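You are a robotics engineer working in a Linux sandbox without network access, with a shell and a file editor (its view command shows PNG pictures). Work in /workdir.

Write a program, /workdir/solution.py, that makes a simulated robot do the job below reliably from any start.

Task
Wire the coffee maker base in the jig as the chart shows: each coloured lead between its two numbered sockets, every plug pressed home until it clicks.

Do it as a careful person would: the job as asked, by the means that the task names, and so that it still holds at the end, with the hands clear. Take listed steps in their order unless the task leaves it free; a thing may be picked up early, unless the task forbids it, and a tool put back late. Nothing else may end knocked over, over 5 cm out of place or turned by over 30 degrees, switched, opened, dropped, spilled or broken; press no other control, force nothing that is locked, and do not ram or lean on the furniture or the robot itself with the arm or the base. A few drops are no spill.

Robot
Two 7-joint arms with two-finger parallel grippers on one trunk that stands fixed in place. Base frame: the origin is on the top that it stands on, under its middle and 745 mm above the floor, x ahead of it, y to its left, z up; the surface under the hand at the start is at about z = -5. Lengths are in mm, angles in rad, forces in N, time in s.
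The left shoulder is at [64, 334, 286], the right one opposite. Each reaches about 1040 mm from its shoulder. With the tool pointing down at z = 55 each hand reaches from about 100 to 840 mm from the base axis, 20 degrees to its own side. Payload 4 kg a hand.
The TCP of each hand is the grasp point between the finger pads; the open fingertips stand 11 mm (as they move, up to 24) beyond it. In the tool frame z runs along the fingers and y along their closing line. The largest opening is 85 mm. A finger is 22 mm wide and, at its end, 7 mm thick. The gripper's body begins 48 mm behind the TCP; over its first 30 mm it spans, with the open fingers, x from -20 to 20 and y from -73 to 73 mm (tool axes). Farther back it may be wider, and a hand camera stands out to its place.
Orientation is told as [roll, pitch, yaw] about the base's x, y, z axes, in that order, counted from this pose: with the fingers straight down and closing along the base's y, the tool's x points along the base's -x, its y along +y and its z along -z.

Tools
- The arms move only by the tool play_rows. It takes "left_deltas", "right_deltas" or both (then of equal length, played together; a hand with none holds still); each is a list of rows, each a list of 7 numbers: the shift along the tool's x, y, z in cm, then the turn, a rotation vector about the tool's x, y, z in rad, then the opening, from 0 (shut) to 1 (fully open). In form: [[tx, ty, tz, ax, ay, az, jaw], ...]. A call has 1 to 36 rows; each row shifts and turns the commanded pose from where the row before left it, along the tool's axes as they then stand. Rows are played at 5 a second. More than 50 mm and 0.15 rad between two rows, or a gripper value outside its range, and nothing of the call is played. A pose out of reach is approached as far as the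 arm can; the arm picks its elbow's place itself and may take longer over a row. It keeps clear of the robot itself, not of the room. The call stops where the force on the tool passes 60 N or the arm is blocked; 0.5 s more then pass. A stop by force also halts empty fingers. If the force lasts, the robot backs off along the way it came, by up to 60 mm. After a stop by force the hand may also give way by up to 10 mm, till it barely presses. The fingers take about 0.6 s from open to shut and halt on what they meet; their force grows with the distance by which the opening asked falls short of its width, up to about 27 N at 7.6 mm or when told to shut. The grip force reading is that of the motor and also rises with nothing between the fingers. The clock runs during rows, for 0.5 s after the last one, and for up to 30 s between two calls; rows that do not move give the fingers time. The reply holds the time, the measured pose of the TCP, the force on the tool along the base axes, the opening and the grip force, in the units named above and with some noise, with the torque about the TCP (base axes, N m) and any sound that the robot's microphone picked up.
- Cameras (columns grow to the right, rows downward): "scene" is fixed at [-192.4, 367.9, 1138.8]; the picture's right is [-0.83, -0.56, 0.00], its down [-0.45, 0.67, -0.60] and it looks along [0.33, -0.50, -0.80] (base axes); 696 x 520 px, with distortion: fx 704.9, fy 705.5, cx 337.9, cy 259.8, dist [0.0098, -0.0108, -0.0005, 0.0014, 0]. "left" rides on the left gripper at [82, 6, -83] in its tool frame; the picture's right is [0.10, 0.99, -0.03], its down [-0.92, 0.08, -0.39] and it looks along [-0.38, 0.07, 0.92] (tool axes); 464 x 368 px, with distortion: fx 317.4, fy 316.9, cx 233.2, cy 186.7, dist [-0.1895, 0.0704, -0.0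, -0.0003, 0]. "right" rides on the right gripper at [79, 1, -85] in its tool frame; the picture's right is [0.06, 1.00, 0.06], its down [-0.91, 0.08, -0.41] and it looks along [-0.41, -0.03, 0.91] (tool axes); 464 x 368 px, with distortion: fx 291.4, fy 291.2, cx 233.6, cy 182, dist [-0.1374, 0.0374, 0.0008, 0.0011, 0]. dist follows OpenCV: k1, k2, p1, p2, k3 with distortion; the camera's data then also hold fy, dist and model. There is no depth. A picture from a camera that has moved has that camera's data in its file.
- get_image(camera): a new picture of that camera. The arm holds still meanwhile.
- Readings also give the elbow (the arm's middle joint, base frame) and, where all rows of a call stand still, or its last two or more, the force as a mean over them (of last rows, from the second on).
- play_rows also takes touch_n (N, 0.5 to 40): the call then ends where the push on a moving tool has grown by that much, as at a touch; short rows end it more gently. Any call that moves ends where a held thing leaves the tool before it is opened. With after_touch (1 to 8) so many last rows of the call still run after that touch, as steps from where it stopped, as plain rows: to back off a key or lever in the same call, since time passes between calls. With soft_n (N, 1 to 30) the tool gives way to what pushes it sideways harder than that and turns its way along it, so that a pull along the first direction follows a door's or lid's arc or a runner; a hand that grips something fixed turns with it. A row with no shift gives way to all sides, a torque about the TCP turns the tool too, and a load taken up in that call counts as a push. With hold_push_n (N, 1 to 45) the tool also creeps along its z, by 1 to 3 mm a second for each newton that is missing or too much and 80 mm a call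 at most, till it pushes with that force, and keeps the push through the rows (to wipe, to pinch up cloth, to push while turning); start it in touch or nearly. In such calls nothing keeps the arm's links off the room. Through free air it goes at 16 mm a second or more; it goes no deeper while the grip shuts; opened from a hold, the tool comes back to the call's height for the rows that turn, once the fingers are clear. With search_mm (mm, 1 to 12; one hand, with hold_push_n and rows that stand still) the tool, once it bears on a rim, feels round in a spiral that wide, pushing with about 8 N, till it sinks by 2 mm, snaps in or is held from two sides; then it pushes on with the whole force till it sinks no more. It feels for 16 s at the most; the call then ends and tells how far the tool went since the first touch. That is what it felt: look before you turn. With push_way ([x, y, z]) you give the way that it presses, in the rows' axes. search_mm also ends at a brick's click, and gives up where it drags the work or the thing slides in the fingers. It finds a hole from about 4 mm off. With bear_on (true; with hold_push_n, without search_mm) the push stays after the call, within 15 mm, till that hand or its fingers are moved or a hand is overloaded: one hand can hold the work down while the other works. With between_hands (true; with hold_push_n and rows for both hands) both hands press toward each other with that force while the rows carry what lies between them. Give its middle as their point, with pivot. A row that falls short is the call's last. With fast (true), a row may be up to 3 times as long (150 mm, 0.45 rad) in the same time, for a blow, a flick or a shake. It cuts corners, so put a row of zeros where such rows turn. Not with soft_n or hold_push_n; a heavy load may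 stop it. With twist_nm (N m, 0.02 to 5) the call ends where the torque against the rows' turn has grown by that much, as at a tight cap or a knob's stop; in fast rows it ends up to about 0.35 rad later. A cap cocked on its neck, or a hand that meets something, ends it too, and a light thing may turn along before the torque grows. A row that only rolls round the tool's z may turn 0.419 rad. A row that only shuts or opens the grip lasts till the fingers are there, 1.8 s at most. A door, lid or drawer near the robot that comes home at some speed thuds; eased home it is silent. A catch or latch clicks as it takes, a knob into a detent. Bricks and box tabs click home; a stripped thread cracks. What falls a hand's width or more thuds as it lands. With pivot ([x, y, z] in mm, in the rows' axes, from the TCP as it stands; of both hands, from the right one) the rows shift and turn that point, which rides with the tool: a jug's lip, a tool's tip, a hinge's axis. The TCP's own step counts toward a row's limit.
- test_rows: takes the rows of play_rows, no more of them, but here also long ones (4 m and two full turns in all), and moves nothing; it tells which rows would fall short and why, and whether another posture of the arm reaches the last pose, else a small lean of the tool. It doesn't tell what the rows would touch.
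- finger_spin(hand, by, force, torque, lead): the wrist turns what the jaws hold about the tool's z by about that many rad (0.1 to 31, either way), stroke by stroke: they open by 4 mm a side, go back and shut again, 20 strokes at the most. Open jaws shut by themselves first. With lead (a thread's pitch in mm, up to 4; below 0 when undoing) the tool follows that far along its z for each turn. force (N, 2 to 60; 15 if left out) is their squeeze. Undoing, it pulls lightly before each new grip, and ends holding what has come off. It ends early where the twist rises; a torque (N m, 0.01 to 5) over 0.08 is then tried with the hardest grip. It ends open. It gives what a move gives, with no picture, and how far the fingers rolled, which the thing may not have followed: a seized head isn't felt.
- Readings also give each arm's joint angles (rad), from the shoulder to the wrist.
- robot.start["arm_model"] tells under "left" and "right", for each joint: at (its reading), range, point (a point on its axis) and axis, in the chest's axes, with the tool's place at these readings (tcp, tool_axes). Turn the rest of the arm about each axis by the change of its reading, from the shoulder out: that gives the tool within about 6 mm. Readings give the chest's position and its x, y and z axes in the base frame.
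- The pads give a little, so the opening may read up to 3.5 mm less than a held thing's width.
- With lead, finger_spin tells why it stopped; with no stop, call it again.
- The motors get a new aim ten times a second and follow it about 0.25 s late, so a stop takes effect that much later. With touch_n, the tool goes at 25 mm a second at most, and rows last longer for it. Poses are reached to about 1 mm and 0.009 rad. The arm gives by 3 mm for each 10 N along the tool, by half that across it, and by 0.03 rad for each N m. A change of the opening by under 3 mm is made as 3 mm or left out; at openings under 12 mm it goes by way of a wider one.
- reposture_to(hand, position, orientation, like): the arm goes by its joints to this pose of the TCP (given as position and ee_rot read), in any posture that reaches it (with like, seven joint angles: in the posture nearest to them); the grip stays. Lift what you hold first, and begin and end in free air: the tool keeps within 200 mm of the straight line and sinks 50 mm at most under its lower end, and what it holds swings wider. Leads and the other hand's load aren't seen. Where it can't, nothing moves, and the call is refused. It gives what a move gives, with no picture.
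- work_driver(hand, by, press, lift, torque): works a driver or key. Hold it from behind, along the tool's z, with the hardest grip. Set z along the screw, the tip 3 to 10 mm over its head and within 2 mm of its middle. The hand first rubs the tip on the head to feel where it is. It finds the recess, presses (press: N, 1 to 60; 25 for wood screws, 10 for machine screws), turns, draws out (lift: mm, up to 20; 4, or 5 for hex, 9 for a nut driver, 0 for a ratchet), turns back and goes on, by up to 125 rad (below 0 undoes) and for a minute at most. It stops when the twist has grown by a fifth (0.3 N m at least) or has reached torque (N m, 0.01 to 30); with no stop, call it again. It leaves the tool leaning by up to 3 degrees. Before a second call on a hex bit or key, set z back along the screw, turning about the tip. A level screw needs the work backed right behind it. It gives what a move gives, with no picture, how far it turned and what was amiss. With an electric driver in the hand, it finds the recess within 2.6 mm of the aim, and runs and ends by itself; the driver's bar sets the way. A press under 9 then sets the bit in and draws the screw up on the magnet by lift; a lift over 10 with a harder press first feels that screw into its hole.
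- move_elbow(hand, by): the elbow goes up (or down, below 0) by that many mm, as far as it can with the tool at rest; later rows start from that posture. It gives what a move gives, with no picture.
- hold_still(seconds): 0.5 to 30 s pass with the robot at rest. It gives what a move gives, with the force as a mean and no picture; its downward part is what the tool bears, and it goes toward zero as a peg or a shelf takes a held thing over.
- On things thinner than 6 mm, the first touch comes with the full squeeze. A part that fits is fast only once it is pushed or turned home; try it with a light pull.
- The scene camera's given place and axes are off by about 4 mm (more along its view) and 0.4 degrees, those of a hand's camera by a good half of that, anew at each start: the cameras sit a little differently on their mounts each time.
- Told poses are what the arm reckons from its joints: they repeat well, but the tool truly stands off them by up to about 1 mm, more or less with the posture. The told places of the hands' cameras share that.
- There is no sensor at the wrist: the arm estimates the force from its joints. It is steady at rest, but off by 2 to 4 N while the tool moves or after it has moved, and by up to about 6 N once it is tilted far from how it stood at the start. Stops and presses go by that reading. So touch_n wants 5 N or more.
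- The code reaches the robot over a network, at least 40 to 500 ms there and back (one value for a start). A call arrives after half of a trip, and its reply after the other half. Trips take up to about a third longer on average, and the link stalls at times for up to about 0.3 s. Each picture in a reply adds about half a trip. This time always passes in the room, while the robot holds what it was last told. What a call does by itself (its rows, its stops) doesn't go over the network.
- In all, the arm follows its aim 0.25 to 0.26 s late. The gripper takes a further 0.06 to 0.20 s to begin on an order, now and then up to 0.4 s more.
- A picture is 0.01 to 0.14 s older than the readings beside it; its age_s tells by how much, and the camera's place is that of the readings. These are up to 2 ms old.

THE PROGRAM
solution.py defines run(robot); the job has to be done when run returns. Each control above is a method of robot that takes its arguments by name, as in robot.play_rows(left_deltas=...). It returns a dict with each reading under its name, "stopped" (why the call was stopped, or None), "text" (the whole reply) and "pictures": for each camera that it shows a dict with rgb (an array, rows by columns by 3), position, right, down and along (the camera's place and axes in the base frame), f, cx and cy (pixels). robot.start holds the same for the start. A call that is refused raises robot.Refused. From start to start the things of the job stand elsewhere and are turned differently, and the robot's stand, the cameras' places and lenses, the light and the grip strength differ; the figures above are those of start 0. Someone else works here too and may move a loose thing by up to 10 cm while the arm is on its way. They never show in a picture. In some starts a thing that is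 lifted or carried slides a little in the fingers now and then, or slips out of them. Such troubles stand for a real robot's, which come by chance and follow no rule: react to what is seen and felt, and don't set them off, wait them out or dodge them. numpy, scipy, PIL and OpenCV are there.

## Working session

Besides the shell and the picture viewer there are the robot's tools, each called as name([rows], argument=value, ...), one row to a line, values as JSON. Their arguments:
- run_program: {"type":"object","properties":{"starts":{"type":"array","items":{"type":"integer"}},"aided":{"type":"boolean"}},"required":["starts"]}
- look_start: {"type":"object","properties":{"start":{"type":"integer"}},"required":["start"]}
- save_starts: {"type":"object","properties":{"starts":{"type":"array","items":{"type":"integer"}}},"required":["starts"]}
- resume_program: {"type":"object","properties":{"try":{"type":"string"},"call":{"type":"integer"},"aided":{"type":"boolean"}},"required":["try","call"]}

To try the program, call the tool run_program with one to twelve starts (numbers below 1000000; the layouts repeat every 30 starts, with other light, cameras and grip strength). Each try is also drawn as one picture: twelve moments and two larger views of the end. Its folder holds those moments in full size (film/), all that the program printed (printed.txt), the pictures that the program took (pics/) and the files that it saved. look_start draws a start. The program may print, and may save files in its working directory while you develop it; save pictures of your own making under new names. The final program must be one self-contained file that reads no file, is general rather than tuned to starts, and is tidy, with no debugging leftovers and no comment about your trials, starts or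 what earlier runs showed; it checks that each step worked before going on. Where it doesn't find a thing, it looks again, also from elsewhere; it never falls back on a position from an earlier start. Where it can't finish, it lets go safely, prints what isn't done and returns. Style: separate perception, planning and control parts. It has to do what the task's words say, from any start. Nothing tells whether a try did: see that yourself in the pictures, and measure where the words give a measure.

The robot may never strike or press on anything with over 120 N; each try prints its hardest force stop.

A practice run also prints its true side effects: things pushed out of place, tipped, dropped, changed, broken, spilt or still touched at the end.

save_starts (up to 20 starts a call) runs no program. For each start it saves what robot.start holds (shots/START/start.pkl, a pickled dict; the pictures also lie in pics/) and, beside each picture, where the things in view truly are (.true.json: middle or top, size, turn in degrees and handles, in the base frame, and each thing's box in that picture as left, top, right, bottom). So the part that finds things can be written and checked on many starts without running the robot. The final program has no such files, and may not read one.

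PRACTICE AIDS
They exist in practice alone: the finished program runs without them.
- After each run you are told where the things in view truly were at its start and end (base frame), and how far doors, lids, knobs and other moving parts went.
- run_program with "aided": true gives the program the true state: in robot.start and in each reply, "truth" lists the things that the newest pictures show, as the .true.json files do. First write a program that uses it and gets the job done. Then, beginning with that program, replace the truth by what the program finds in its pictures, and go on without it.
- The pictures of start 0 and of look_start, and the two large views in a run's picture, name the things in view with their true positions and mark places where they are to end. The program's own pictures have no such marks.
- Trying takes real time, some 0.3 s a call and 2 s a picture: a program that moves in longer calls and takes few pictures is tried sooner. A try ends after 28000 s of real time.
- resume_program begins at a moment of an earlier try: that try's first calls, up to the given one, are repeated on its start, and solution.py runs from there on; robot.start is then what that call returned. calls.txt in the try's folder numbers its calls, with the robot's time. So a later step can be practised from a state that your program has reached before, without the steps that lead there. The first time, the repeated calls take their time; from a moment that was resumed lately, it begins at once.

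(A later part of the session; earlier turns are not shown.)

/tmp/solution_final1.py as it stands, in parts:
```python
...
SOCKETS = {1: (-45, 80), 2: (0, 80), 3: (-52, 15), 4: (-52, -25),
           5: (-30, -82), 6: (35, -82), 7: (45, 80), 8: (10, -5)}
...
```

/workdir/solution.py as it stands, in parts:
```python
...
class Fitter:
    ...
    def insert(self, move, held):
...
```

run_program(starts=[330,331,332,333,334,335,336,337,338,339,340,341])

```text
start 330: the program ran to its end; ended at 732 s after 377 calls; force stops 0; side effects: none; picture: runs/034_start330/film.png
truly, at the start (base frame, mm): brown lead middle [199.0, 24.0, 6.0]; brown plug middle [183.0, -43.0, 17.0], turned -149.0 degrees; brown plug middle [252.0, -59.0, 11.0], turned -56.0 degrees; blue lead middle [328.0, 53.0, 4.0]; blue plug middle [302.0, -28.0, 17.0], turned 178.0 degrees; blue plug middle [348.0, -30.0, 17.0], turned 178.0 degrees; red lead middle [206.0, -464.0, 4.0]; red plug middle [186.0, -382.0, 17.0], turned -2.0 degrees; red plug middle [233.0, -384.0, 17.0], turned -2.0 degrees; green lead middle [309.0, -468.0, 4.0]; green plug middle [288.0, -386.0, 17.0], turned -2.0 degrees; green plug middle [335.0, -388.0, 17.0], turned -2.0 degrees; wiring chart middle [532.0, -148.0, 133.0], turned -93.0 degrees; crate middle [606.0, -712.0, 32.0], turned -91.0 degrees; crate middle [277.0, -756.0, 32.0], turned -17.0 degrees; crate middle [665.0, 258.0, 55.0], turned -90.0 degrees
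truly, at the end (base frame, mm): brown lead middle [150.0, -110.0, 33.0]; brown plug middle [211.0, -185.0, 48.0], turned -135.0 degrees; brown plug middle [220.0, -119.0, 48.0], turned -120.0 degrees; blue lead middle [335.0, -157.0, 42.0]; blue plug middle [272.0, -119.0, 48.0], turned 150.0 degrees; blue plug middle [301.0, -288.0, 48.0], turned 165.0 degrees; red lead middle [191.0, -330.0, 30.0]; red plug middle [210.0, -233.0, 48.0], turned -30.0 degrees; red plug middle [234.0, -294.0, 48.0], turned 15.0 degrees; green lead middle [315.0, -243.0, 45.0]; green plug middle [279.0, -215.0, 48.0], turned 29.0 degrees; green plug middle [320.0, -128.0, 48.0], turned 45.0 degrees; crate middle [362.0, 331.0, 32.0], turned -1.0 degrees; crate middle [277.0, -756.0, 32.0], turned -17.0 degrees; crate middle [665.0, 258.0, 55.0], turned -90.0 degrees
All leads are wired.

start 331: the program ran to its end; ended at 562 s after 283 calls; force stops 1, the hardest at 60 N; side effects: none; picture: runs/034_start331/film.png
truly, at the start (base frame, mm): brown lead middle [260.0, 72.0, 9.0]; brown plug middle [234.0, -9.0, 21.0], turned 178.0 degrees; brown plug middle [280.0, -10.0, 21.0], turned 178.0 degrees; blue lead middle [360.0, 68.0, 9.0]; blue plug middle [334.0, -12.0, 21.0], turned 178.0 degrees; blue plug middle [380.0, -14.0, 21.0], turned 178.0 degrees; red lead middle [239.0, -448.0, 9.0]; red plug middle [220.0, -366.0, 21.0], turned -2.0 degrees; red plug middle [266.0, -368.0, 21.0], turned -2.0 degrees; green lead middle [340.0, -452.0, 9.0]; green plug middle [320.0, -370.0, 21.0], turned -2.0 degrees; green plug middle [366.0, -372.0, 21.0], turned -2.0 degrees; wiring chart middle [588.0, -263.0, 130.0], turned -80.0 degrees; crate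 middle [350.0, -694.0, 36.0], turned -21.0 degrees
truly, at the end (base frame, mm): brown lead middle [192.0, -93.0, 26.0]; brown plug middle [244.0, -171.0, 52.0], turned -120.0 degrees; brown plug middle [255.0, -104.0, 52.0], turned -150.0 degrees; blue lead middle [371.0, -147.0, 46.0]; blue plug middle [304.0, -105.0, 52.0], turned 165.0 degrees; blue plug middle [334.0, -271.0, 52.0], turned 150.0 degrees; red lead middle [193.0, -293.0, 32.0]; red plug middle [243.0, -216.0, 52.0], turned -60.0 degrees; red plug middle [264.0, -276.0, 52.0], turned -30.0 degrees; green lead middle [350.0, -225.0, 49.0]; green plug middle [311.0, -200.0, 52.0], turned 15.0 degrees; green plug middle [352.0, -113.0, 52.0], turned 60.0 degrees; crate middle [414.0, 358.0, 36.0], turned 6.0 degrees; crate middle [350.0, -694.0, 36.0], turned -21.0 degrees; crate middle [709.0, 284.0, 62.0], turned -91.0 degrees
All leads are wired.

start 332: the program ran to its end; ended at 627 s after 287 calls; force stops 0; side effects: none; picture: runs/034_start332/film.png
truly, at the start (base frame, mm): brown lead middle [248.0, 61.0, 6.0]; brown plug middle [231.0, -22.0, 18.0], turned -176.0 degrees; brown plug middle [278.0, -19.0, 18.0], turned -176.0 degrees; blue lead middle [350.0, 68.0, 6.0]; blue plug middle [334.0, -14.0, 18.0], turned -176.0 degrees; blue plug middle [380.0, -11.0, 18.0], turned -176.0 degrees; red lead middle [323.0, -417.0, 8.0]; red plug middle [258.0, -379.0, 18.0], turned 4.0 degrees; red plug middle [308.0, -341.0, 9.0], turned 104.0 degrees; green lead middle [391.0, -451.0, 6.0]; green plug middle [361.0, -372.0, 18.0], turned 4.0 degrees; green plug middle [407.0, -368.0, 18.0], turned 4.0 degrees; wiring chart middle [587.0, -100.0, 125.0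], turned -96.0 degrees; crate middle [470.0, -734.0, 31.0], turned 20.0 degrees; crate middle [739.0, -588.0, 31.0], turned -83.0 degrees
truly, at the end (base frame, mm): brown lead middle [196.0, -113.0, 24.0]; brown plug middle [261.0, -182.0, 50.0], turned -120.0 degrees; brown plug middle [263.0, -112.0, 50.0], turned -135.0 degrees; blue lead middle [384.0, -143.0, 44.0]; blue plug middle [314.0, -108.0, 50.0], turned 165.0 degrees; blue plug middle [363.0, -273.0, 50.0], turned 165.0 degrees; red lead middle [340.0, -304.0, 38.0]; red plug middle [298.0, -285.0, 50.0], turned 60.0 degrees; red plug middle [271.0, -226.0, 50.0], turned 75.0 degrees; green lead middle [372.0, -228.0, 47.0]; green plug middle [332.0, -203.0, 50.0], turned 30.0 degrees; green plug middle [363.0, -112.0, 50.0], turned 45.0 degrees; crate middle [324.0, 369.0, 31.0], turned 10.0 degrees; crate middle [649.0, 334.0, 60.0], turned -88.0 degrees; crate middle [470.0, -734.0, 31.0], turned 20.0 degrees
All leads are wired.

start 333: the program ran to its end; ended at 473 s after 275 calls; force stops 0; side effects: none; picture: runs/034_start333/film.png
truly, at the start (base frame, mm): brown lead middle [288.0, 83.0, 3.0]; brown plug middle [256.0, 4.0, 16.0], turned 174.0 degrees; brown plug middle [304.0, -1.0, 16.0], turned 174.0 degrees; blue lead middle [394.0, 72.0, 3.0]; blue plug middle [363.0, -6.0, 16.0], turned 174.0 degrees; blue plug middle [411.0, -11.0, 16.0], turned 174.0 degrees; red lead middle [236.0, -436.0, 3.0]; red plug middle [220.0, -353.0, 16.0], turned -6.0 degrees; red plug middle [269.0, -358.0, 16.0], turned -6.0 degrees; green lead middle [343.0, -447.0, 3.0]; green plug middle [327.0, -363.0, 16.0], turned -6.0 degrees; green plug middle [375.0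, -368.0, 16.0], turned -6.0 degrees; wiring chart middle [557.0, -205.0, 120.0], turned -95.0 degrees; crate middle [324.0, -726.0, 27.0], turned -16.0 degrees; crate middle [647.0, -727.0, 27.0], turned 88.0 degrees
truly, at the end (base frame, mm): brown lead middle [206.0, -81.0, 22.0]; brown plug middle [258.0, -158.0, 49.0], turned -121.0 degrees; brown plug middle [274.0, -87.0, 49.0], turned -150.0 degrees; blue lead middle [310.0, -174.0, 57.0]; blue plug middle [341.0, -272.0, 49.0], turned -120.0 degrees; blue plug middle [321.0, -98.0, 49.0], turned -60.0 degrees; red lead middle [196.0, -279.0, 31.0]; red plug middle [253.0, -206.0, 49.0], turned -60.0 degrees; red plug middle [272.0, -270.0, 49.0], turned -45.0 degrees; green lead middle [372.0, -219.0, 57.0]; green plug middle [327.0, -193.0, 49.0], turned 15.0 degrees; green plug middle [376.0, -104.0, 49.0], turned 44.0 degrees; crate middle [324.0, -726.0, 27.0], turned -16.0 degrees
All leads are wired.

start 334: the program ran to its end; ended at 568 s after 293 calls; force stops 0; side effects: none; picture: runs/034_start334/film.png
truly, at the start (base frame, mm): brown lead middle [273.0, 55.0, 5.0]; brown plug middle [257.0, -28.0, 18.0], turned -175.0 degrees; brown plug middle [304.0, -24.0, 18.0], turned -175.0 degrees; blue lead middle [375.0, 64.0, 5.0]; blue plug middle [359.0, -19.0, 18.0], turned -175.0 degrees; blue plug middle [406.0, -15.0, 18.0], turned -175.0 degrees; red lead middle [318.0, -464.0, 5.0]; red plug middle [288.0, -385.0, 18.0], turned 5.0 degrees; red plug middle [334.0, -381.0, 18.0], turned 5.0 degrees; green lead middle [420.0, -455.0, 5.0]; green plug middle [390.0, -376.0, 18.0], turned 5.0 degrees; green plug middle [436.0, -372.0, 18.0], turned 5.0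 degrees; wiring chart middle [612.0, -109.0, 127.0], turned -99.0 degrees; crate middle [448.0, -740.0, 28.0], turned 6.0 degrees; crate middle [755.0, -589.0, 28.0], turned -83.0 degrees
truly, at the end (base frame, mm): brown lead middle [222.0, -118.0, 29.0]; brown plug middle [288.0, -187.0, 49.0], turned -120.0 degrees; brown plug middle [290.0, -118.0, 49.0], turned -135.0 degrees; blue lead middle [412.0, -148.0, 44.0]; blue plug middle [341.0, -113.0, 49.0], turned 165.0 degrees; blue plug middle [391.0, -278.0, 49.0], turned 165.0 degrees; red lead middle [280.0, -331.0, 32.0]; red plug middle [293.0, -234.0, 49.0], turned -29.0 degrees; red plug middle [324.0, -291.0, 49.0], turned 15.0 degrees; green lead middle [399.0, -232.0, 47.0]; green plug middle [360.0, -208.0, 49.0], turned 30.0 degrees; green plug middle [389.0, -116.0, 49.0], turned 45.0 degrees; crate middle [407.0, 341.0, 28.0], turned 12.0 degrees; crate middle [694.0, 321.0, 53.0], turned -84.0 degrees; crate middle [448.0, -740.0, 28.0], turned 6.0 degrees
All leads are wired.

start 335: the program ran to its end; ended at 667 s after 333 calls; force stops 0; side effects: none; picture: runs/034_start335/film.png
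truly, at the start (base frame, mm): brown lead middle [218.0, 92.0, 7.0]; brown plug middle [197.0, 11.0, 18.0], turned -179.0 degrees; brown plug middle [240.0, 12.0, 18.0], turned -179.0 degrees; blue lead middle [313.0, 93.0, 7.0]; blue plug middle [293.0, 12.0, 18.0], turned -179.0 degrees; blue plug middle [336.0, 13.0, 18.0], turned -179.0 degrees; red lead middle [223.0, -427.0, 7.0]; red plug middle [200.0, -346.0, 18.0], turned 1.0 degrees; red plug middle [244.0, -346.0, 18.0], turned 1.0 degrees; green lead middle [347.0, -401.0, 11.0]; green plug middle [296.0, -346.0, 18.0], turned 1.0 degrees; green plug middle [349.0, -307.0, 7.0], turned 115.0 degrees; wiring chart middle [506.0, -108.0, 137.0], turned -93.0 degrees; crate middle [322.0, -699.0, 31.0], turned 23.0 degrees; crate middle [643.0, -627.0, 31.0], turned -88.0 degrees
truly, at the end (base frame, mm): brown lead middle [160.0, -74.0, 23.0]; brown plug middle [214.0, -151.0, 47.0], turned -120.0 degrees; brown plug middle [222.0, -87.0, 47.0], turned -150.0 degrees; blue lead middle [335.0, -116.0, 39.0]; blue plug middle [268.0, -86.0, 47.0], turned 165.0 degrees; blue plug middle [305.0, -243.0, 47.0], turned 150.0 degrees; red lead middle [179.0, -281.0, 30.0]; red plug middle [215.0, -194.0, 47.0], turned -45.0 degrees; red plug middle [239.0, -250.0, 48.0], turned -15.0 degrees; green lead middle [315.0, -207.0, 45.0]; green plug middle [280.0, -175.0, 47.0], turned 29.0 degrees; green plug middle [311.0, -93.0, 48.0], turned -1.0 degrees; crate middle [322.0, -699.0, 31.0], turned 23.0 degrees; crate middle [338.0, 374.0, 31.0], turned 2.0 degrees; crate middle [642.0, 311.0, 56.0], turned -91.0 degrees
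All leads are wired.

start 336: the program ran to its end; ended at 748 s after 324 calls; force stops 0; side effects: none; picture: runs/034_start336/film.png
truly, at the start (base frame, mm): brown lead middle [193.0, 45.0, 4.0]; brown plug middle [178.0, -38.0, 16.0], turned -175.0 degrees; brown plug middle [223.0, -34.0, 16.0], turned -175.0 degrees; blue lead middle [293.0, 54.0, 4.0]; blue plug middle [278.0, -29.0, 16.0], turned -175.0 degrees; blue plug middle [324.0, -25.0, 16.0], turned -175.0 degrees; red lead middle [252.0, -452.0, 8.0]; red plug middle [208.0, -395.0, 16.0], turned 5.0 degrees; red plug middle [273.0, -360.0, 6.0], turned 33.0 degrees; green lead middle [339.0, -465.0, 4.0]; green plug middle [309.0, -386.0, 16.0], turned 5.0 degrees; green plug middle [354.0, -382.0, 16.0], turned 5.0 degrees; wiring chart middle [613.0, -183.0, 119.0], turned -83.0 degrees; crate middle [668.0, -629.0, 87.0], turned -93.0 degrees; crate middle [342.0, -781.0, 32.0], turned -1.0 degrees; crate middle [600.0, 277.0, 59.0], turned -83.0 degrees
truly, at the end (base frame, mm): brown lead middle [142.0, -128.0, 26.0]; brown plug middle [208.0, -197.0, 46.0], turned -120.0 degrees; brown plug middle [210.0, -130.0, 46.0], turned -135.0 degrees; blue lead middle [332.0, -158.0, 41.0]; blue plug middle [260.0, -125.0, 46.0], turned 165.0 degrees; blue plug middle [310.0, -286.0, 47.0], turned 165.0 degrees; red lead middle [217.0, -340.0, 29.0]; red plug middle [245.0, -299.0, 46.0], turned 29.0 degrees; red plug middle [213.0, -243.0, 46.0], turned -30.0 degrees; green lead middle [318.0, -241.0, 44.0]; green plug middle [279.0, -217.0, 46.0], turned 45.0 degrees; green plug middle [307.0, -128.0, 46.0], turned 45.0 degrees; crate middle [600.0, 277.0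, 59.0], turned -83.0 degrees; crate middle [303.0, 358.0, 32.0], turned 8.0 degrees; crate middle [342.0, -781.0, 32.0], turned -1.0 degrees
All leads are wired.

start 337: the program ran to its end; ended at 1056 s after 474 calls; force stops 0; side effects: none; picture: runs/034_start337/film.png
truly, at the start (base frame, mm): brown lead middle [240.0, 73.0, 1.0]; brown plug middle [228.0, -9.0, 12.0], turned -173.0 degrees; brown plug middle [271.0, -4.0, 12.0], turned -173.0 degrees; blue lead middle [334.0, 84.0, 1.0]; blue plug middle [322.0, 1.0, 12.0], turned -173.0 degrees; blue plug middle [365.0, 6.0, 12.0], turned -173.0 degrees; red lead middle [300.0, -442.0, 1.0]; red plug middle [269.0, -365.0, 12.0], turned 7.0 degrees; red plug middle [312.0, -360.0, 12.0], turned 7.0 degrees; green lead middle [422.0, -383.0, -1.0]; green plug middle [363.0, -354.0, 12.0], turned 7.0 degrees; green plug middle [395.0, -313.0, 0.0], turned 147.0 degrees; crate middle [450.0, -660.0, 30.0], turned 13.0 degrees; wiring chart middle [530.0, -80.0, 119.0], turned -92.0 degrees; crate middle [727.0, -570.0, 30.0], turned -76.0 degrees
truly, at the end (base frame, mm): brown lead middle [196.0, -103.0, 20.0]; brown plug middle [263.0, -169.0, 41.0], turned -120.0 degrees; brown plug middle [263.0, -106.0, 41.0], turned -135.0 degrees; blue lead middle [374.0, -121.0, 33.0]; blue plug middle [308.0, -100.0, 41.0], turned 180.0 degrees; blue plug middle [360.0, -249.0, 41.0], turned 165.0 degrees; red lead middle [263.0, -306.0, 25.0]; red plug middle [269.0, -211.0, 42.0], turned -30.0 degrees; red plug middle [299.0, -264.0, 41.0], turned 30.0 degrees; green lead middle [375.0, -131.0, 66.0]; green plug middle [329.0, -186.0, 42.0], turned 30.0 degrees; green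 plug middle [351.0, -102.0, 42.0], turned -1.0 degrees; crate middle [450.0, -660.0, 30.0], turned 13.0 degrees
All leads are wired.

start 338: the program ran to its end; ended at 609 s after 328 calls; force stops 0; side effects: none; picture: runs/034_start338/film.png
truly, at the start (base frame, mm): 
truly, at the end (base frame, mm): brown lead middle [156.0, -169.0, 20.0]; brown plug middle [208.0, -247.0, 44.0], turned -120.0 degrees; brown plug middle [218.0, -183.0, 44.0], turned -150.0 degrees; blue lead middle [326.0, -215.0, 36.0]; blue plug middle [265.0, -184.0, 44.0], turned 165.0 degrees; blue plug middle [294.0, -341.0, 44.0], turned 165.0 degrees; red lead middle [230.0, -357.0, 49.0]; red plug middle [233.0, -346.0, 44.0], turned 46.0 degrees; red plug middle [214.0, -289.0, 44.0], turned 60.0 degrees; green lead middle [313.0, -302.0, 41.0]; green plug middle [273.0, -273.0, 44.0], turned 30.0 degrees; green plug middle [310.0, -191.0, 45.0], turned 45.0 degrees; crate middle [365.0, 308.0, 30.0], turned 1.0 degrees; crate middle [278.0, -762.0, 30.0], turned -4.0 degrees; crate middle [647.0, 216.0, 53.0], turned -100.0 degrees
All leads are wired.

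start 339: the program ran to its end; ended at 638 s after 305 calls; force stops 0; side effects: none; picture: runs/034_start339/film.png
truly, at the start (base frame, mm): brown lead middle [238.0, 74.0, 1.0]; brown plug middle [211.0, -5.0, 13.0], turned 176.0 degrees; brown plug middle [253.0, -8.0, 13.0], turned 176.0 degrees; blue lead middle [331.0, 67.0, 1.0]; blue plug middle [305.0, -12.0, 13.0], turned 176.0 degrees; blue plug middle [348.0, -15.0, 13.0], turned 176.0 degrees; red lead middle [190.0, -405.0, 3.0]; red plug middle [214.0, -307.0, 11.0], turned 56.0 degrees; red plug middle [229.0, -365.0, 13.0], turned 1.0 degrees; green lead middle [295.0, -451.0, 1.0]; green plug middle [280.0, -369.0, 13.0], turned -4.0 degrees; green plug middle [322.0, -372.0, 13.0], turned -4.0 degrees; crate middle [611.0, -659.0, 25.0], turned -98.0 degrees; wiring chart middle [618.0, -220.0, 126.0], turned -84.0 degrees; crate middle [306.0, -773.0, 25.0], turned -2.0 degrees
truly, at the end (base frame, mm): brown lead middle [164.0, -90.0, 17.0]; brown plug middle [215.0, -169.0, 42.0], turned -120.0 degrees; brown plug middle [227.0, -106.0, 41.0], turned -150.0 degrees; blue lead middle [335.0, -143.0, 33.0]; blue plug middle [273.0, -109.0, 42.0], turned 165.0 degrees; blue plug middle [296.0, -265.0, 41.0], turned 150.0 degrees; red lead middle [177.0, -302.0, 27.0]; red plug middle [213.0, -211.0, 41.0], turned -45.0 degrees; red plug middle [231.0, -268.0, 41.0], turned -15.0 degrees; green lead middle [317.0, -228.0, 39.0]; green plug middle [278.0, -197.0, 42.0], turned 30.0 degrees; green plug middle [317.0, -118.0, 42.0], turned 45.0 degrees; crate middle [385.0, 332.0, 25.0], turned 0.0 degrees; crate middle [306.0, -773.0, 25.0], turned -2.0 degrees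; crate middle [687.0, 311.0, 53.0], turned -92.0 degrees
All leads are wired.

start 340: the program ran to its end; ended at 736 s after 330 calls; force stops 0; side effects: none; picture: runs/034_start340/film.png
truly, at the start (base frame, mm): 
truly, at the end (base frame, mm): brown lead middle [221.0, -50.0, 23.0]; brown plug middle [278.0, -126.0, 46.0], turned -120.0 degrees; brown plug middle [283.0, -63.0, 46.0], turned -150.0 degrees; blue lead middle [397.0, -89.0, 36.0]; blue plug middle [328.0, -61.0, 46.0], turned 165.0 degrees; blue plug middle [368.0, -212.0, 46.0], turned 150.0 degrees; red lead middle [315.0, -218.0, 43.0]; red plug middle [307.0, -221.0, 46.0], turned 29.0 degrees; red plug middle [281.0, -168.0, 46.0], turned -30.0 degrees; green lead middle [386.0, -172.0, 43.0]; green plug middle [342.0, -147.0, 46.0], turned 30.0 degrees; green plug middle [373.0, -65.0, 46.0], turned 60.0 degrees; crate middle [410.0, 391.0, 35.0], turned 6.0 degrees; crate middle [393.0, -637.0, 35.0], turned 1.0 degrees; crate middle [689.0, 349.0, 56.0], turned -93.0 degrees
All leads are wired.

start 341: the program ran to its end; ended at 618 s after 318 calls; force stops 0; side effects: none; picture: runs/034_start341/film.png
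truly, at the start (base frame, mm): brown lead middle [228.0, 88.0, 7.0]; brown plug middle [210.0, 6.0, 19.0], turned -176.0 degrees; brown plug middle [257.0, 9.0, 19.0], turned -176.0 degrees; blue lead middle [295.0, 36.0, 10.0]; blue plug middle [315.0, -24.0, 11.0], turned -31.0 degrees; blue plug middle [361.0, 15.0, 19.0], turned -176.0 degrees; red lead middle [262.0, -431.0, 7.0]; red plug middle [234.0, -352.0, 19.0], turned 4.0 degrees; red plug middle [281.0, -349.0, 19.0], turned 4.0 degrees; green lead middle [370.0, -408.0, 6.0]; green plug middle [333.0, -325.0, 19.0], turned 51.0 degrees; green plug middle [384.0, -342.0, 19.0], turned 4.0 degrees; wiring chart middle [628.0, -158.0, 138.0], turned -93.0 degrees; crate middle [385.0, -667.0, 32.0], turned 15.0 degrees; crate middle [690.0, -601.0, 32.0], turned -84.0 degrees
truly, at the end (base frame, mm): brown lead middle [176.0, -83.0, 25.0]; brown plug middle [238.0, -154.0, 51.0], turned -120.0 degrees; brown plug middle [242.0, -85.0, 51.0], turned -135.0 degrees; blue lead middle [362.0, -116.0, 44.0]; blue plug middle [293.0, -81.0, 51.0], turned 165.0 degrees; blue plug middle [341.0, -248.0, 51.0], turned 165.0 degrees; red lead middle [191.0, -273.0, 29.0]; red plug middle [241.0, -200.0, 51.0], turned -60.0 degrees; red plug middle [269.0, -259.0, 50.0], turned -45.0 degrees; green lead middle [359.0, -197.0, 53.0]; green plug middle [310.0, -177.0, 50.0], turned 30.0 degrees; green plug middle [342.0, -85.0, 51.0], turned 45.0 degrees; crate middle [652.0, 335.0, 93.0], turned -87.0 degrees; crate middle [359.0, 345.0, 32.0], turned 13.0 degrees; crate middle [385.0, -667.0, 32.0], turned 15.0 degrees
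All leads are wired.
```

View /workdir/runs/034_start337/film.png

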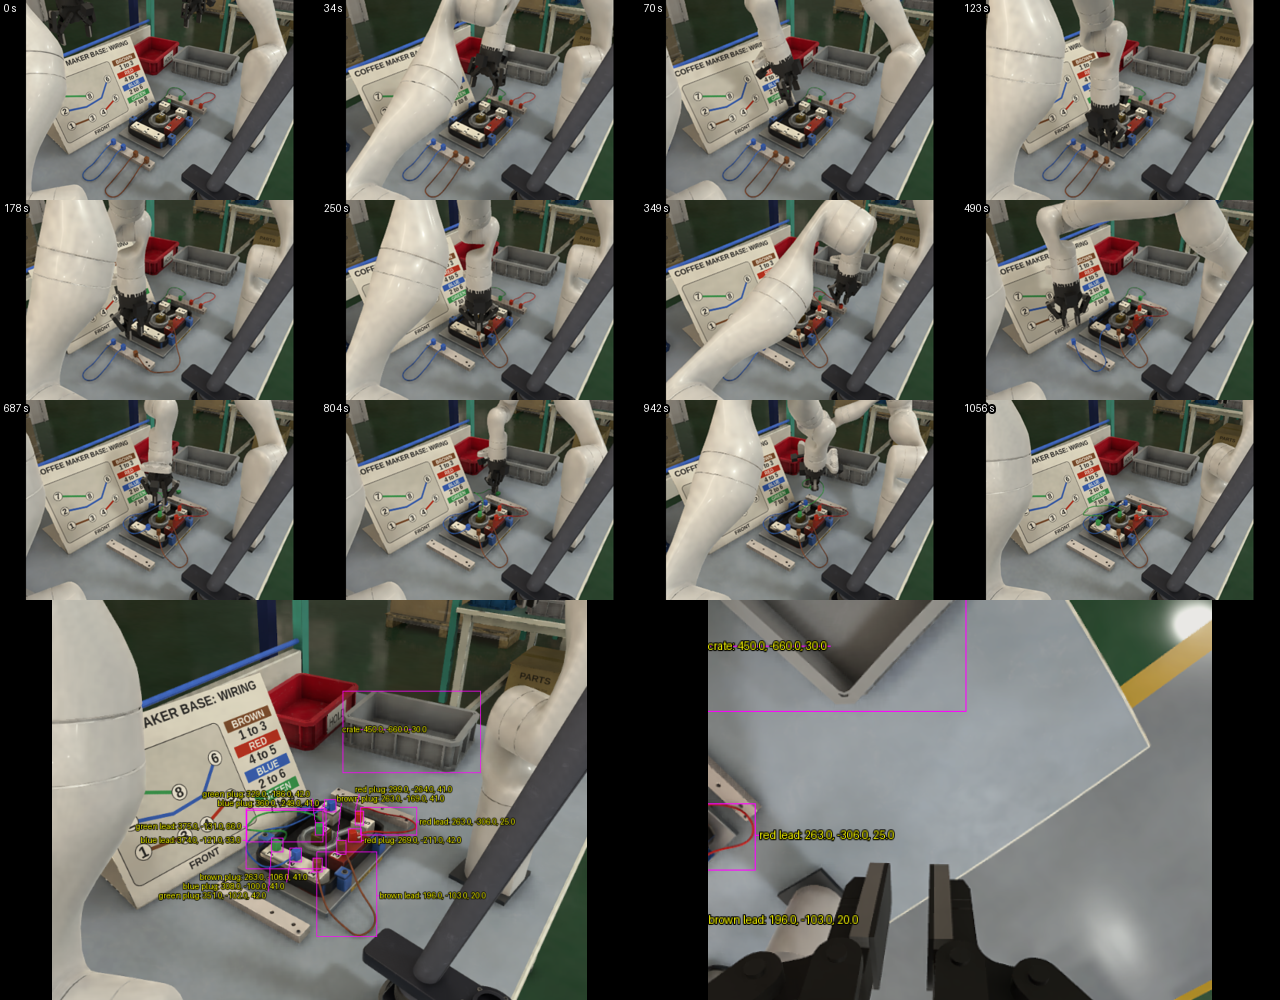

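```bash
cd /workdir && ls runs/034_start337 runs/034_start337/film && ls runs/034_start337/pics | head -30 && head -20 runs/034_start337/calls.txt | cut -c1-250; for s in 330 331 332 333 334 335 336 337 338 339 340 341; do echo $s $(grep -c -i "snap\|click" runs/034_start$s/calls.txt) $(grep -c -i "thud" runs/034_start$s/calls.txt); done
```

```text
runs/034_start337:
calls.txt
film
film.png
pics
printed.txt
solution.py

runs/034_start337/film:
00_0s.png
01_34s.png
02_70s.png
03_123s.png
04_178s.png
05_250s.png
06_349s.png
07_490s.png
08_687s.png
09_804s.png
10_942s.png
11_1056s.png
000_left.json
000_left.png
000_right.json
000_right.png
000_scene.json
000_scene.png
008_left.json
008_left.png
012_left.json
012_left.png
016_left.json
016_left.png
021_left.json
021_left.png
025_left.json
025_left.png
029_left.json
029_left.png
036_right.json
036_right.png
040_right.json
040_right.png
044_right.json
044_right.png
047_right.json
047_right.png
051_right.json
051_right.png
055_right.json
055_right.png
1 1.3 s play_rows
2 3.1 s play_rows
3 3.6 s test_rows
4 6.3 s play_rows
5 6.8 s test_rows
6 9.7 s play_rows
7 10.1 s get_image
8 12.4 s test_rows
9 14.8 s play_rows
10 15.2 s get_image
11 17.8 s test_rows
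12 22.5 s play_rows
13 22.9 s get_image
14 23.7 s test_rows
15 27.9 s play_rows
16 28.3 s get_image
17 29.0 s test_rows
18 34.3 s play_rows
19 34.8 s get_image
20 35.6 s test_rows
330 0 0
331 0 0
332 0 0
333 0 0
334 0 0
335 0 0
336 0 0
337 0 0
338 0 0
339 0 0
340 0 0
341 0 0
```

```bash
cd /workdir && grep -n "SOCKETS\b" solution.py | head -5; sed -n '/^SOCKETS/,+6p' solution.py; cat > /tmp/chk.py <<'E'
import sys; sys.path.insert(0,'/workdir')
import numpy as np, solution as S
D={330:[(211,-185,48),(220,-119,48),(272,-119,48),(301,-288,48),(210,-233,48),(234,-294,48),(279,-215,48),(320,-128,48)],
331:[(244,-171,52),(255,-104,52),(304,-105,52),(334,-271,52),(243,-216,52),(264,-276,52),(311,-200,52),(352,-113,52)],
332:[(261,-182,50),(263,-112,50),(314,-108,50),(363,-273,50),(298,-285,50),(271,-226,50),(332,-203,50),(363,-112,50)],
333:[(258,-158,49),(274,-87,49),(341,-272,49),(321,-98,49),(253,-206,49),(272,-270,49),(327,-193,49),(376,-104,49)],
334:[(288,-187,49),(290,-118,49),(341,-113,49),(391,-278,49),(293,-234,49),(324,-291,49),(360,-208,49),(389,-116,49)],
335:[(214,-151,47),(222,-87,47),(268,-86,47),(305,-243,47),(215,-194,47),(239,-250,48),(280,-175,47),(311,-93,48)],
336:[(208,-197,46),(210,-130,46),(260,-125,46),(310,-286,47),(245,-299,46),(213,-243,46),(279,-217,46),(307,-128,46)],
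337:[(263,-169,41),(263,-106,41),(308,-100,41),(360,-249,41),(269,-211,42),(299,-264,41),(329,-186,42),(351,-102,42)],
338:[(208,-247,44),(218,-183,44),(265,-184,44),(294,-341,44),(233,-346,44),(214,-289,44),(273,-273,44),(310,-191,45)],
339:[(215,-169,42),(227,-106,41),(273,-109,42),(296,-265,41),(213,-211,41),(231,-268,41),(278,-197,42),(317,-118,42)],
340:[(278,-126,46),(283,-63,46),(328,-61,46),(368,-212,46),(307,-221,46),(281,-168,46),(342,-147,46),(373,-65,46)],
341:[(238,-154,51),(242,-85,51),(293,-81,51),(341,-248,51),(241,-200,51),(269,-259,50),(310,-177,50),(342,-85,51)]}
cols=['brown']*2+['blue']*2+['red']*2+['green']*2
M=S.SOCKETS
M=np.array([M[k] for k in sorted(M)],float)[:,:2] if isinstance(M,dict) else np.array(M,float)[:,:2]
m=M[:,0]+1j*M[:,1]; m0=m-m.mean()
for s,P in D.items():
    P=np.array(P,float); p=P[:,0]+1j*P[:,1]; p0=p-p.mean(); a=1
    for _ in range(4):
        idx=np.abs(p0[:,None]-a*m0[None]).argmin(1); a=np.vdot(m0[idx],p0)/np.vdot(m0[idx],m0[idx])
    print(s,{c:sorted(int(i)+1 for i,cc in zip(idx,cols) if cc==c) for c in dict.fromkeys(cols)},'resid %.1f'%np.abs(p0-a*m0[idx]).max(),'dz',np.ptp(P[:,2]))
E
OMP_NUM_THREADS=1 python3 /tmp/chk.py
```

```text
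147:SOCKETS = {1: (-45, 80), 2: (0, 80), 3: (-52, 15), 4: (-52, -25),
230:        return self.pose.outward(self.scale * np.array([*SOCKETS[number], SOCKET_TOP]))
237:        return np.r_[self.rack_holes(), [self.socket(number) for number in SOCKETS]]
536:        for number in SOCKETS.keys() - set(taken):
593:    nearest = np.min([norm(spots - np.multiply(place, PLAN_SCALE)) for place in SOCKETS.values()], 0)
SOCKETS = {1: (-45, 80), 2: (0, 80), 3: (-52, 15), 4: (-52, -25),
           5: (-30, -82), 6: (35, -82), 7: (45, 80), 8: (10, -5)}
JIG_PARTS = [  # paint, low corner, high corner
    ("steel", (-100, -130, -20), (100, 130, 10)),
    ("black", (-80, -110, 0), (80, 110, 14)),
    *[("black", (s * 76, -110, 0), (s * 80, 110, 40)) for s in (-1, 1)],
    *[("black", (-80, s * 106, 0), (80, s * 110, 40)) for s in (-1, 1)],
330 {'brown': [1, 3], 'blue': [2, 6], 'red': [4, 5], 'green': [7, 8]} resid 6.3 dz 0.0
331 {'brown': [1, 3], 'blue': [2, 6], 'red': [4, 5], 'green': [7, 8]} resid 6.7 dz 0.0
332 {'brown': [1, 3], 'blue': [2, 6], 'red': [4, 5], 'green': [7, 8]} resid 5.7 dz 0.0
333 {'brown': [1, 3], 'blue': [2, 6], 'red': [4, 5], 'green': [7, 8]} resid 5.0 dz 0.0
334 {'brown': [1, 3], 'blue': [2, 6], 'red': [4, 5], 'green': [7, 8]} resid 5.9 dz 0.0
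335 {'brown': [1, 3], 'blue': [2, 6], 'red': [4, 5], 'green': [7, 8]} resid 5.2 dz 1.0
336 {'brown': [1, 3], 'blue': [2, 6], 'red': [4, 5], 'green': [7, 8]} resid 5.6 dz 1.0
337 {'brown': [1, 3], 'blue': [2, 6], 'red': [4, 5], 'green': [7, 8]} resid 5.1 dz 1.0
338 {'brown': [1, 3], 'blue': [2, 6], 'red': [4, 5], 'green': [7, 8]} resid 4.7 dz 1.0
339 {'brown': [1, 3], 'blue': [2, 6], 'red': [4, 5], 'green': [7, 8]} resid 6.0 dz 1.0
340 {'brown': [1, 3], 'blue': [2, 6], 'red': [4, 5], 'green': [7, 8]} resid 5.2 dz 0.0
341 {'brown': [1, 3], 'blue': [2, 6], 'red': [4, 5], 'green': [7, 8]} resid 6.5 dz 1.0
```

```bash
cd /workdir && cat > dev/chk.py <<'E'
# usage: paste "start N" + true end lines on stdin
import sys,re; sys.path.insert(0,'/workdir')
import numpy as np, solution as S
M=np.array([S.SOCKETS[k] for k in sorted(S.SOCKETS)],float); m=M[:,0]+1j*M[:,1]; m0=m-m.mean()
cols=['brown']*2+['blue']*2+['red']*2+['green']*2
for line in sys.stdin:
    v=np.array(line.split(),float)
    if len(v)!=33: continue
    P=v[1:].reshape(8,4); p=P[:,0]+1j*P[:,1]; t=np.exp(1j*np.radians(P[:,3])); a=1;b=p.mean();d=0
    for _ in range(4):
        idx=np.abs((p-b-d*t)[:,None]-a*m0[None]).argmin(1)
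        A=np.c_[m0[idx],np.ones(8),t]; a,b,d=np.linalg.lstsq(A,p,rcond=None)[0]
    print(int(v[0]),{c:sorted(int(i)+1 for i,cc in zip(idx,cols) if cc==c) for c in dict.fromkeys(cols)},'offset %.1f resid %.1f'%(abs(d),np.abs(p-A@[a,b,d]).max()),'dz',np.ptp(P[:,2]))
E
OMP_NUM_THREADS=1 python3 dev/chk.py <<'E'
330 211 -185 48 -135 220 -119 48 -120 272 -119 48 150 301 -288 48 165 210 -233 48 -30 234 -294 48 15 279 -215 48 29 320 -128 48 45
331 244 -171 52 -120 255 -104 52 -150 304 -105 52 165 334 -271 52 150 243 -216 52 -60 264 -276 52 -30 311 -200 52 15 352 -113 52 60
341 238 -154 51 -120 242 -85 51 -135 293 -81 51 165 341 -248 51 165 241 -200 51 -60 269 -259 50 -45 310 -177 50 30 342 -85 51 45
E
```

```text
330 {'brown': [1, 3], 'blue': [2, 6], 'red': [4, 5], 'green': [7, 8]} offset 4.3 resid 0.4 dz 0.0
331 {'brown': [1, 3], 'blue': [2, 6], 'red': [4, 5], 'green': [7, 8]} offset 4.2 resid 0.4 dz 0.0
341 {'brown': [1, 3], 'blue': [2, 6], 'red': [4, 5], 'green': [7, 8]} offset 4.2 resid 0.5 dz 1.0
```

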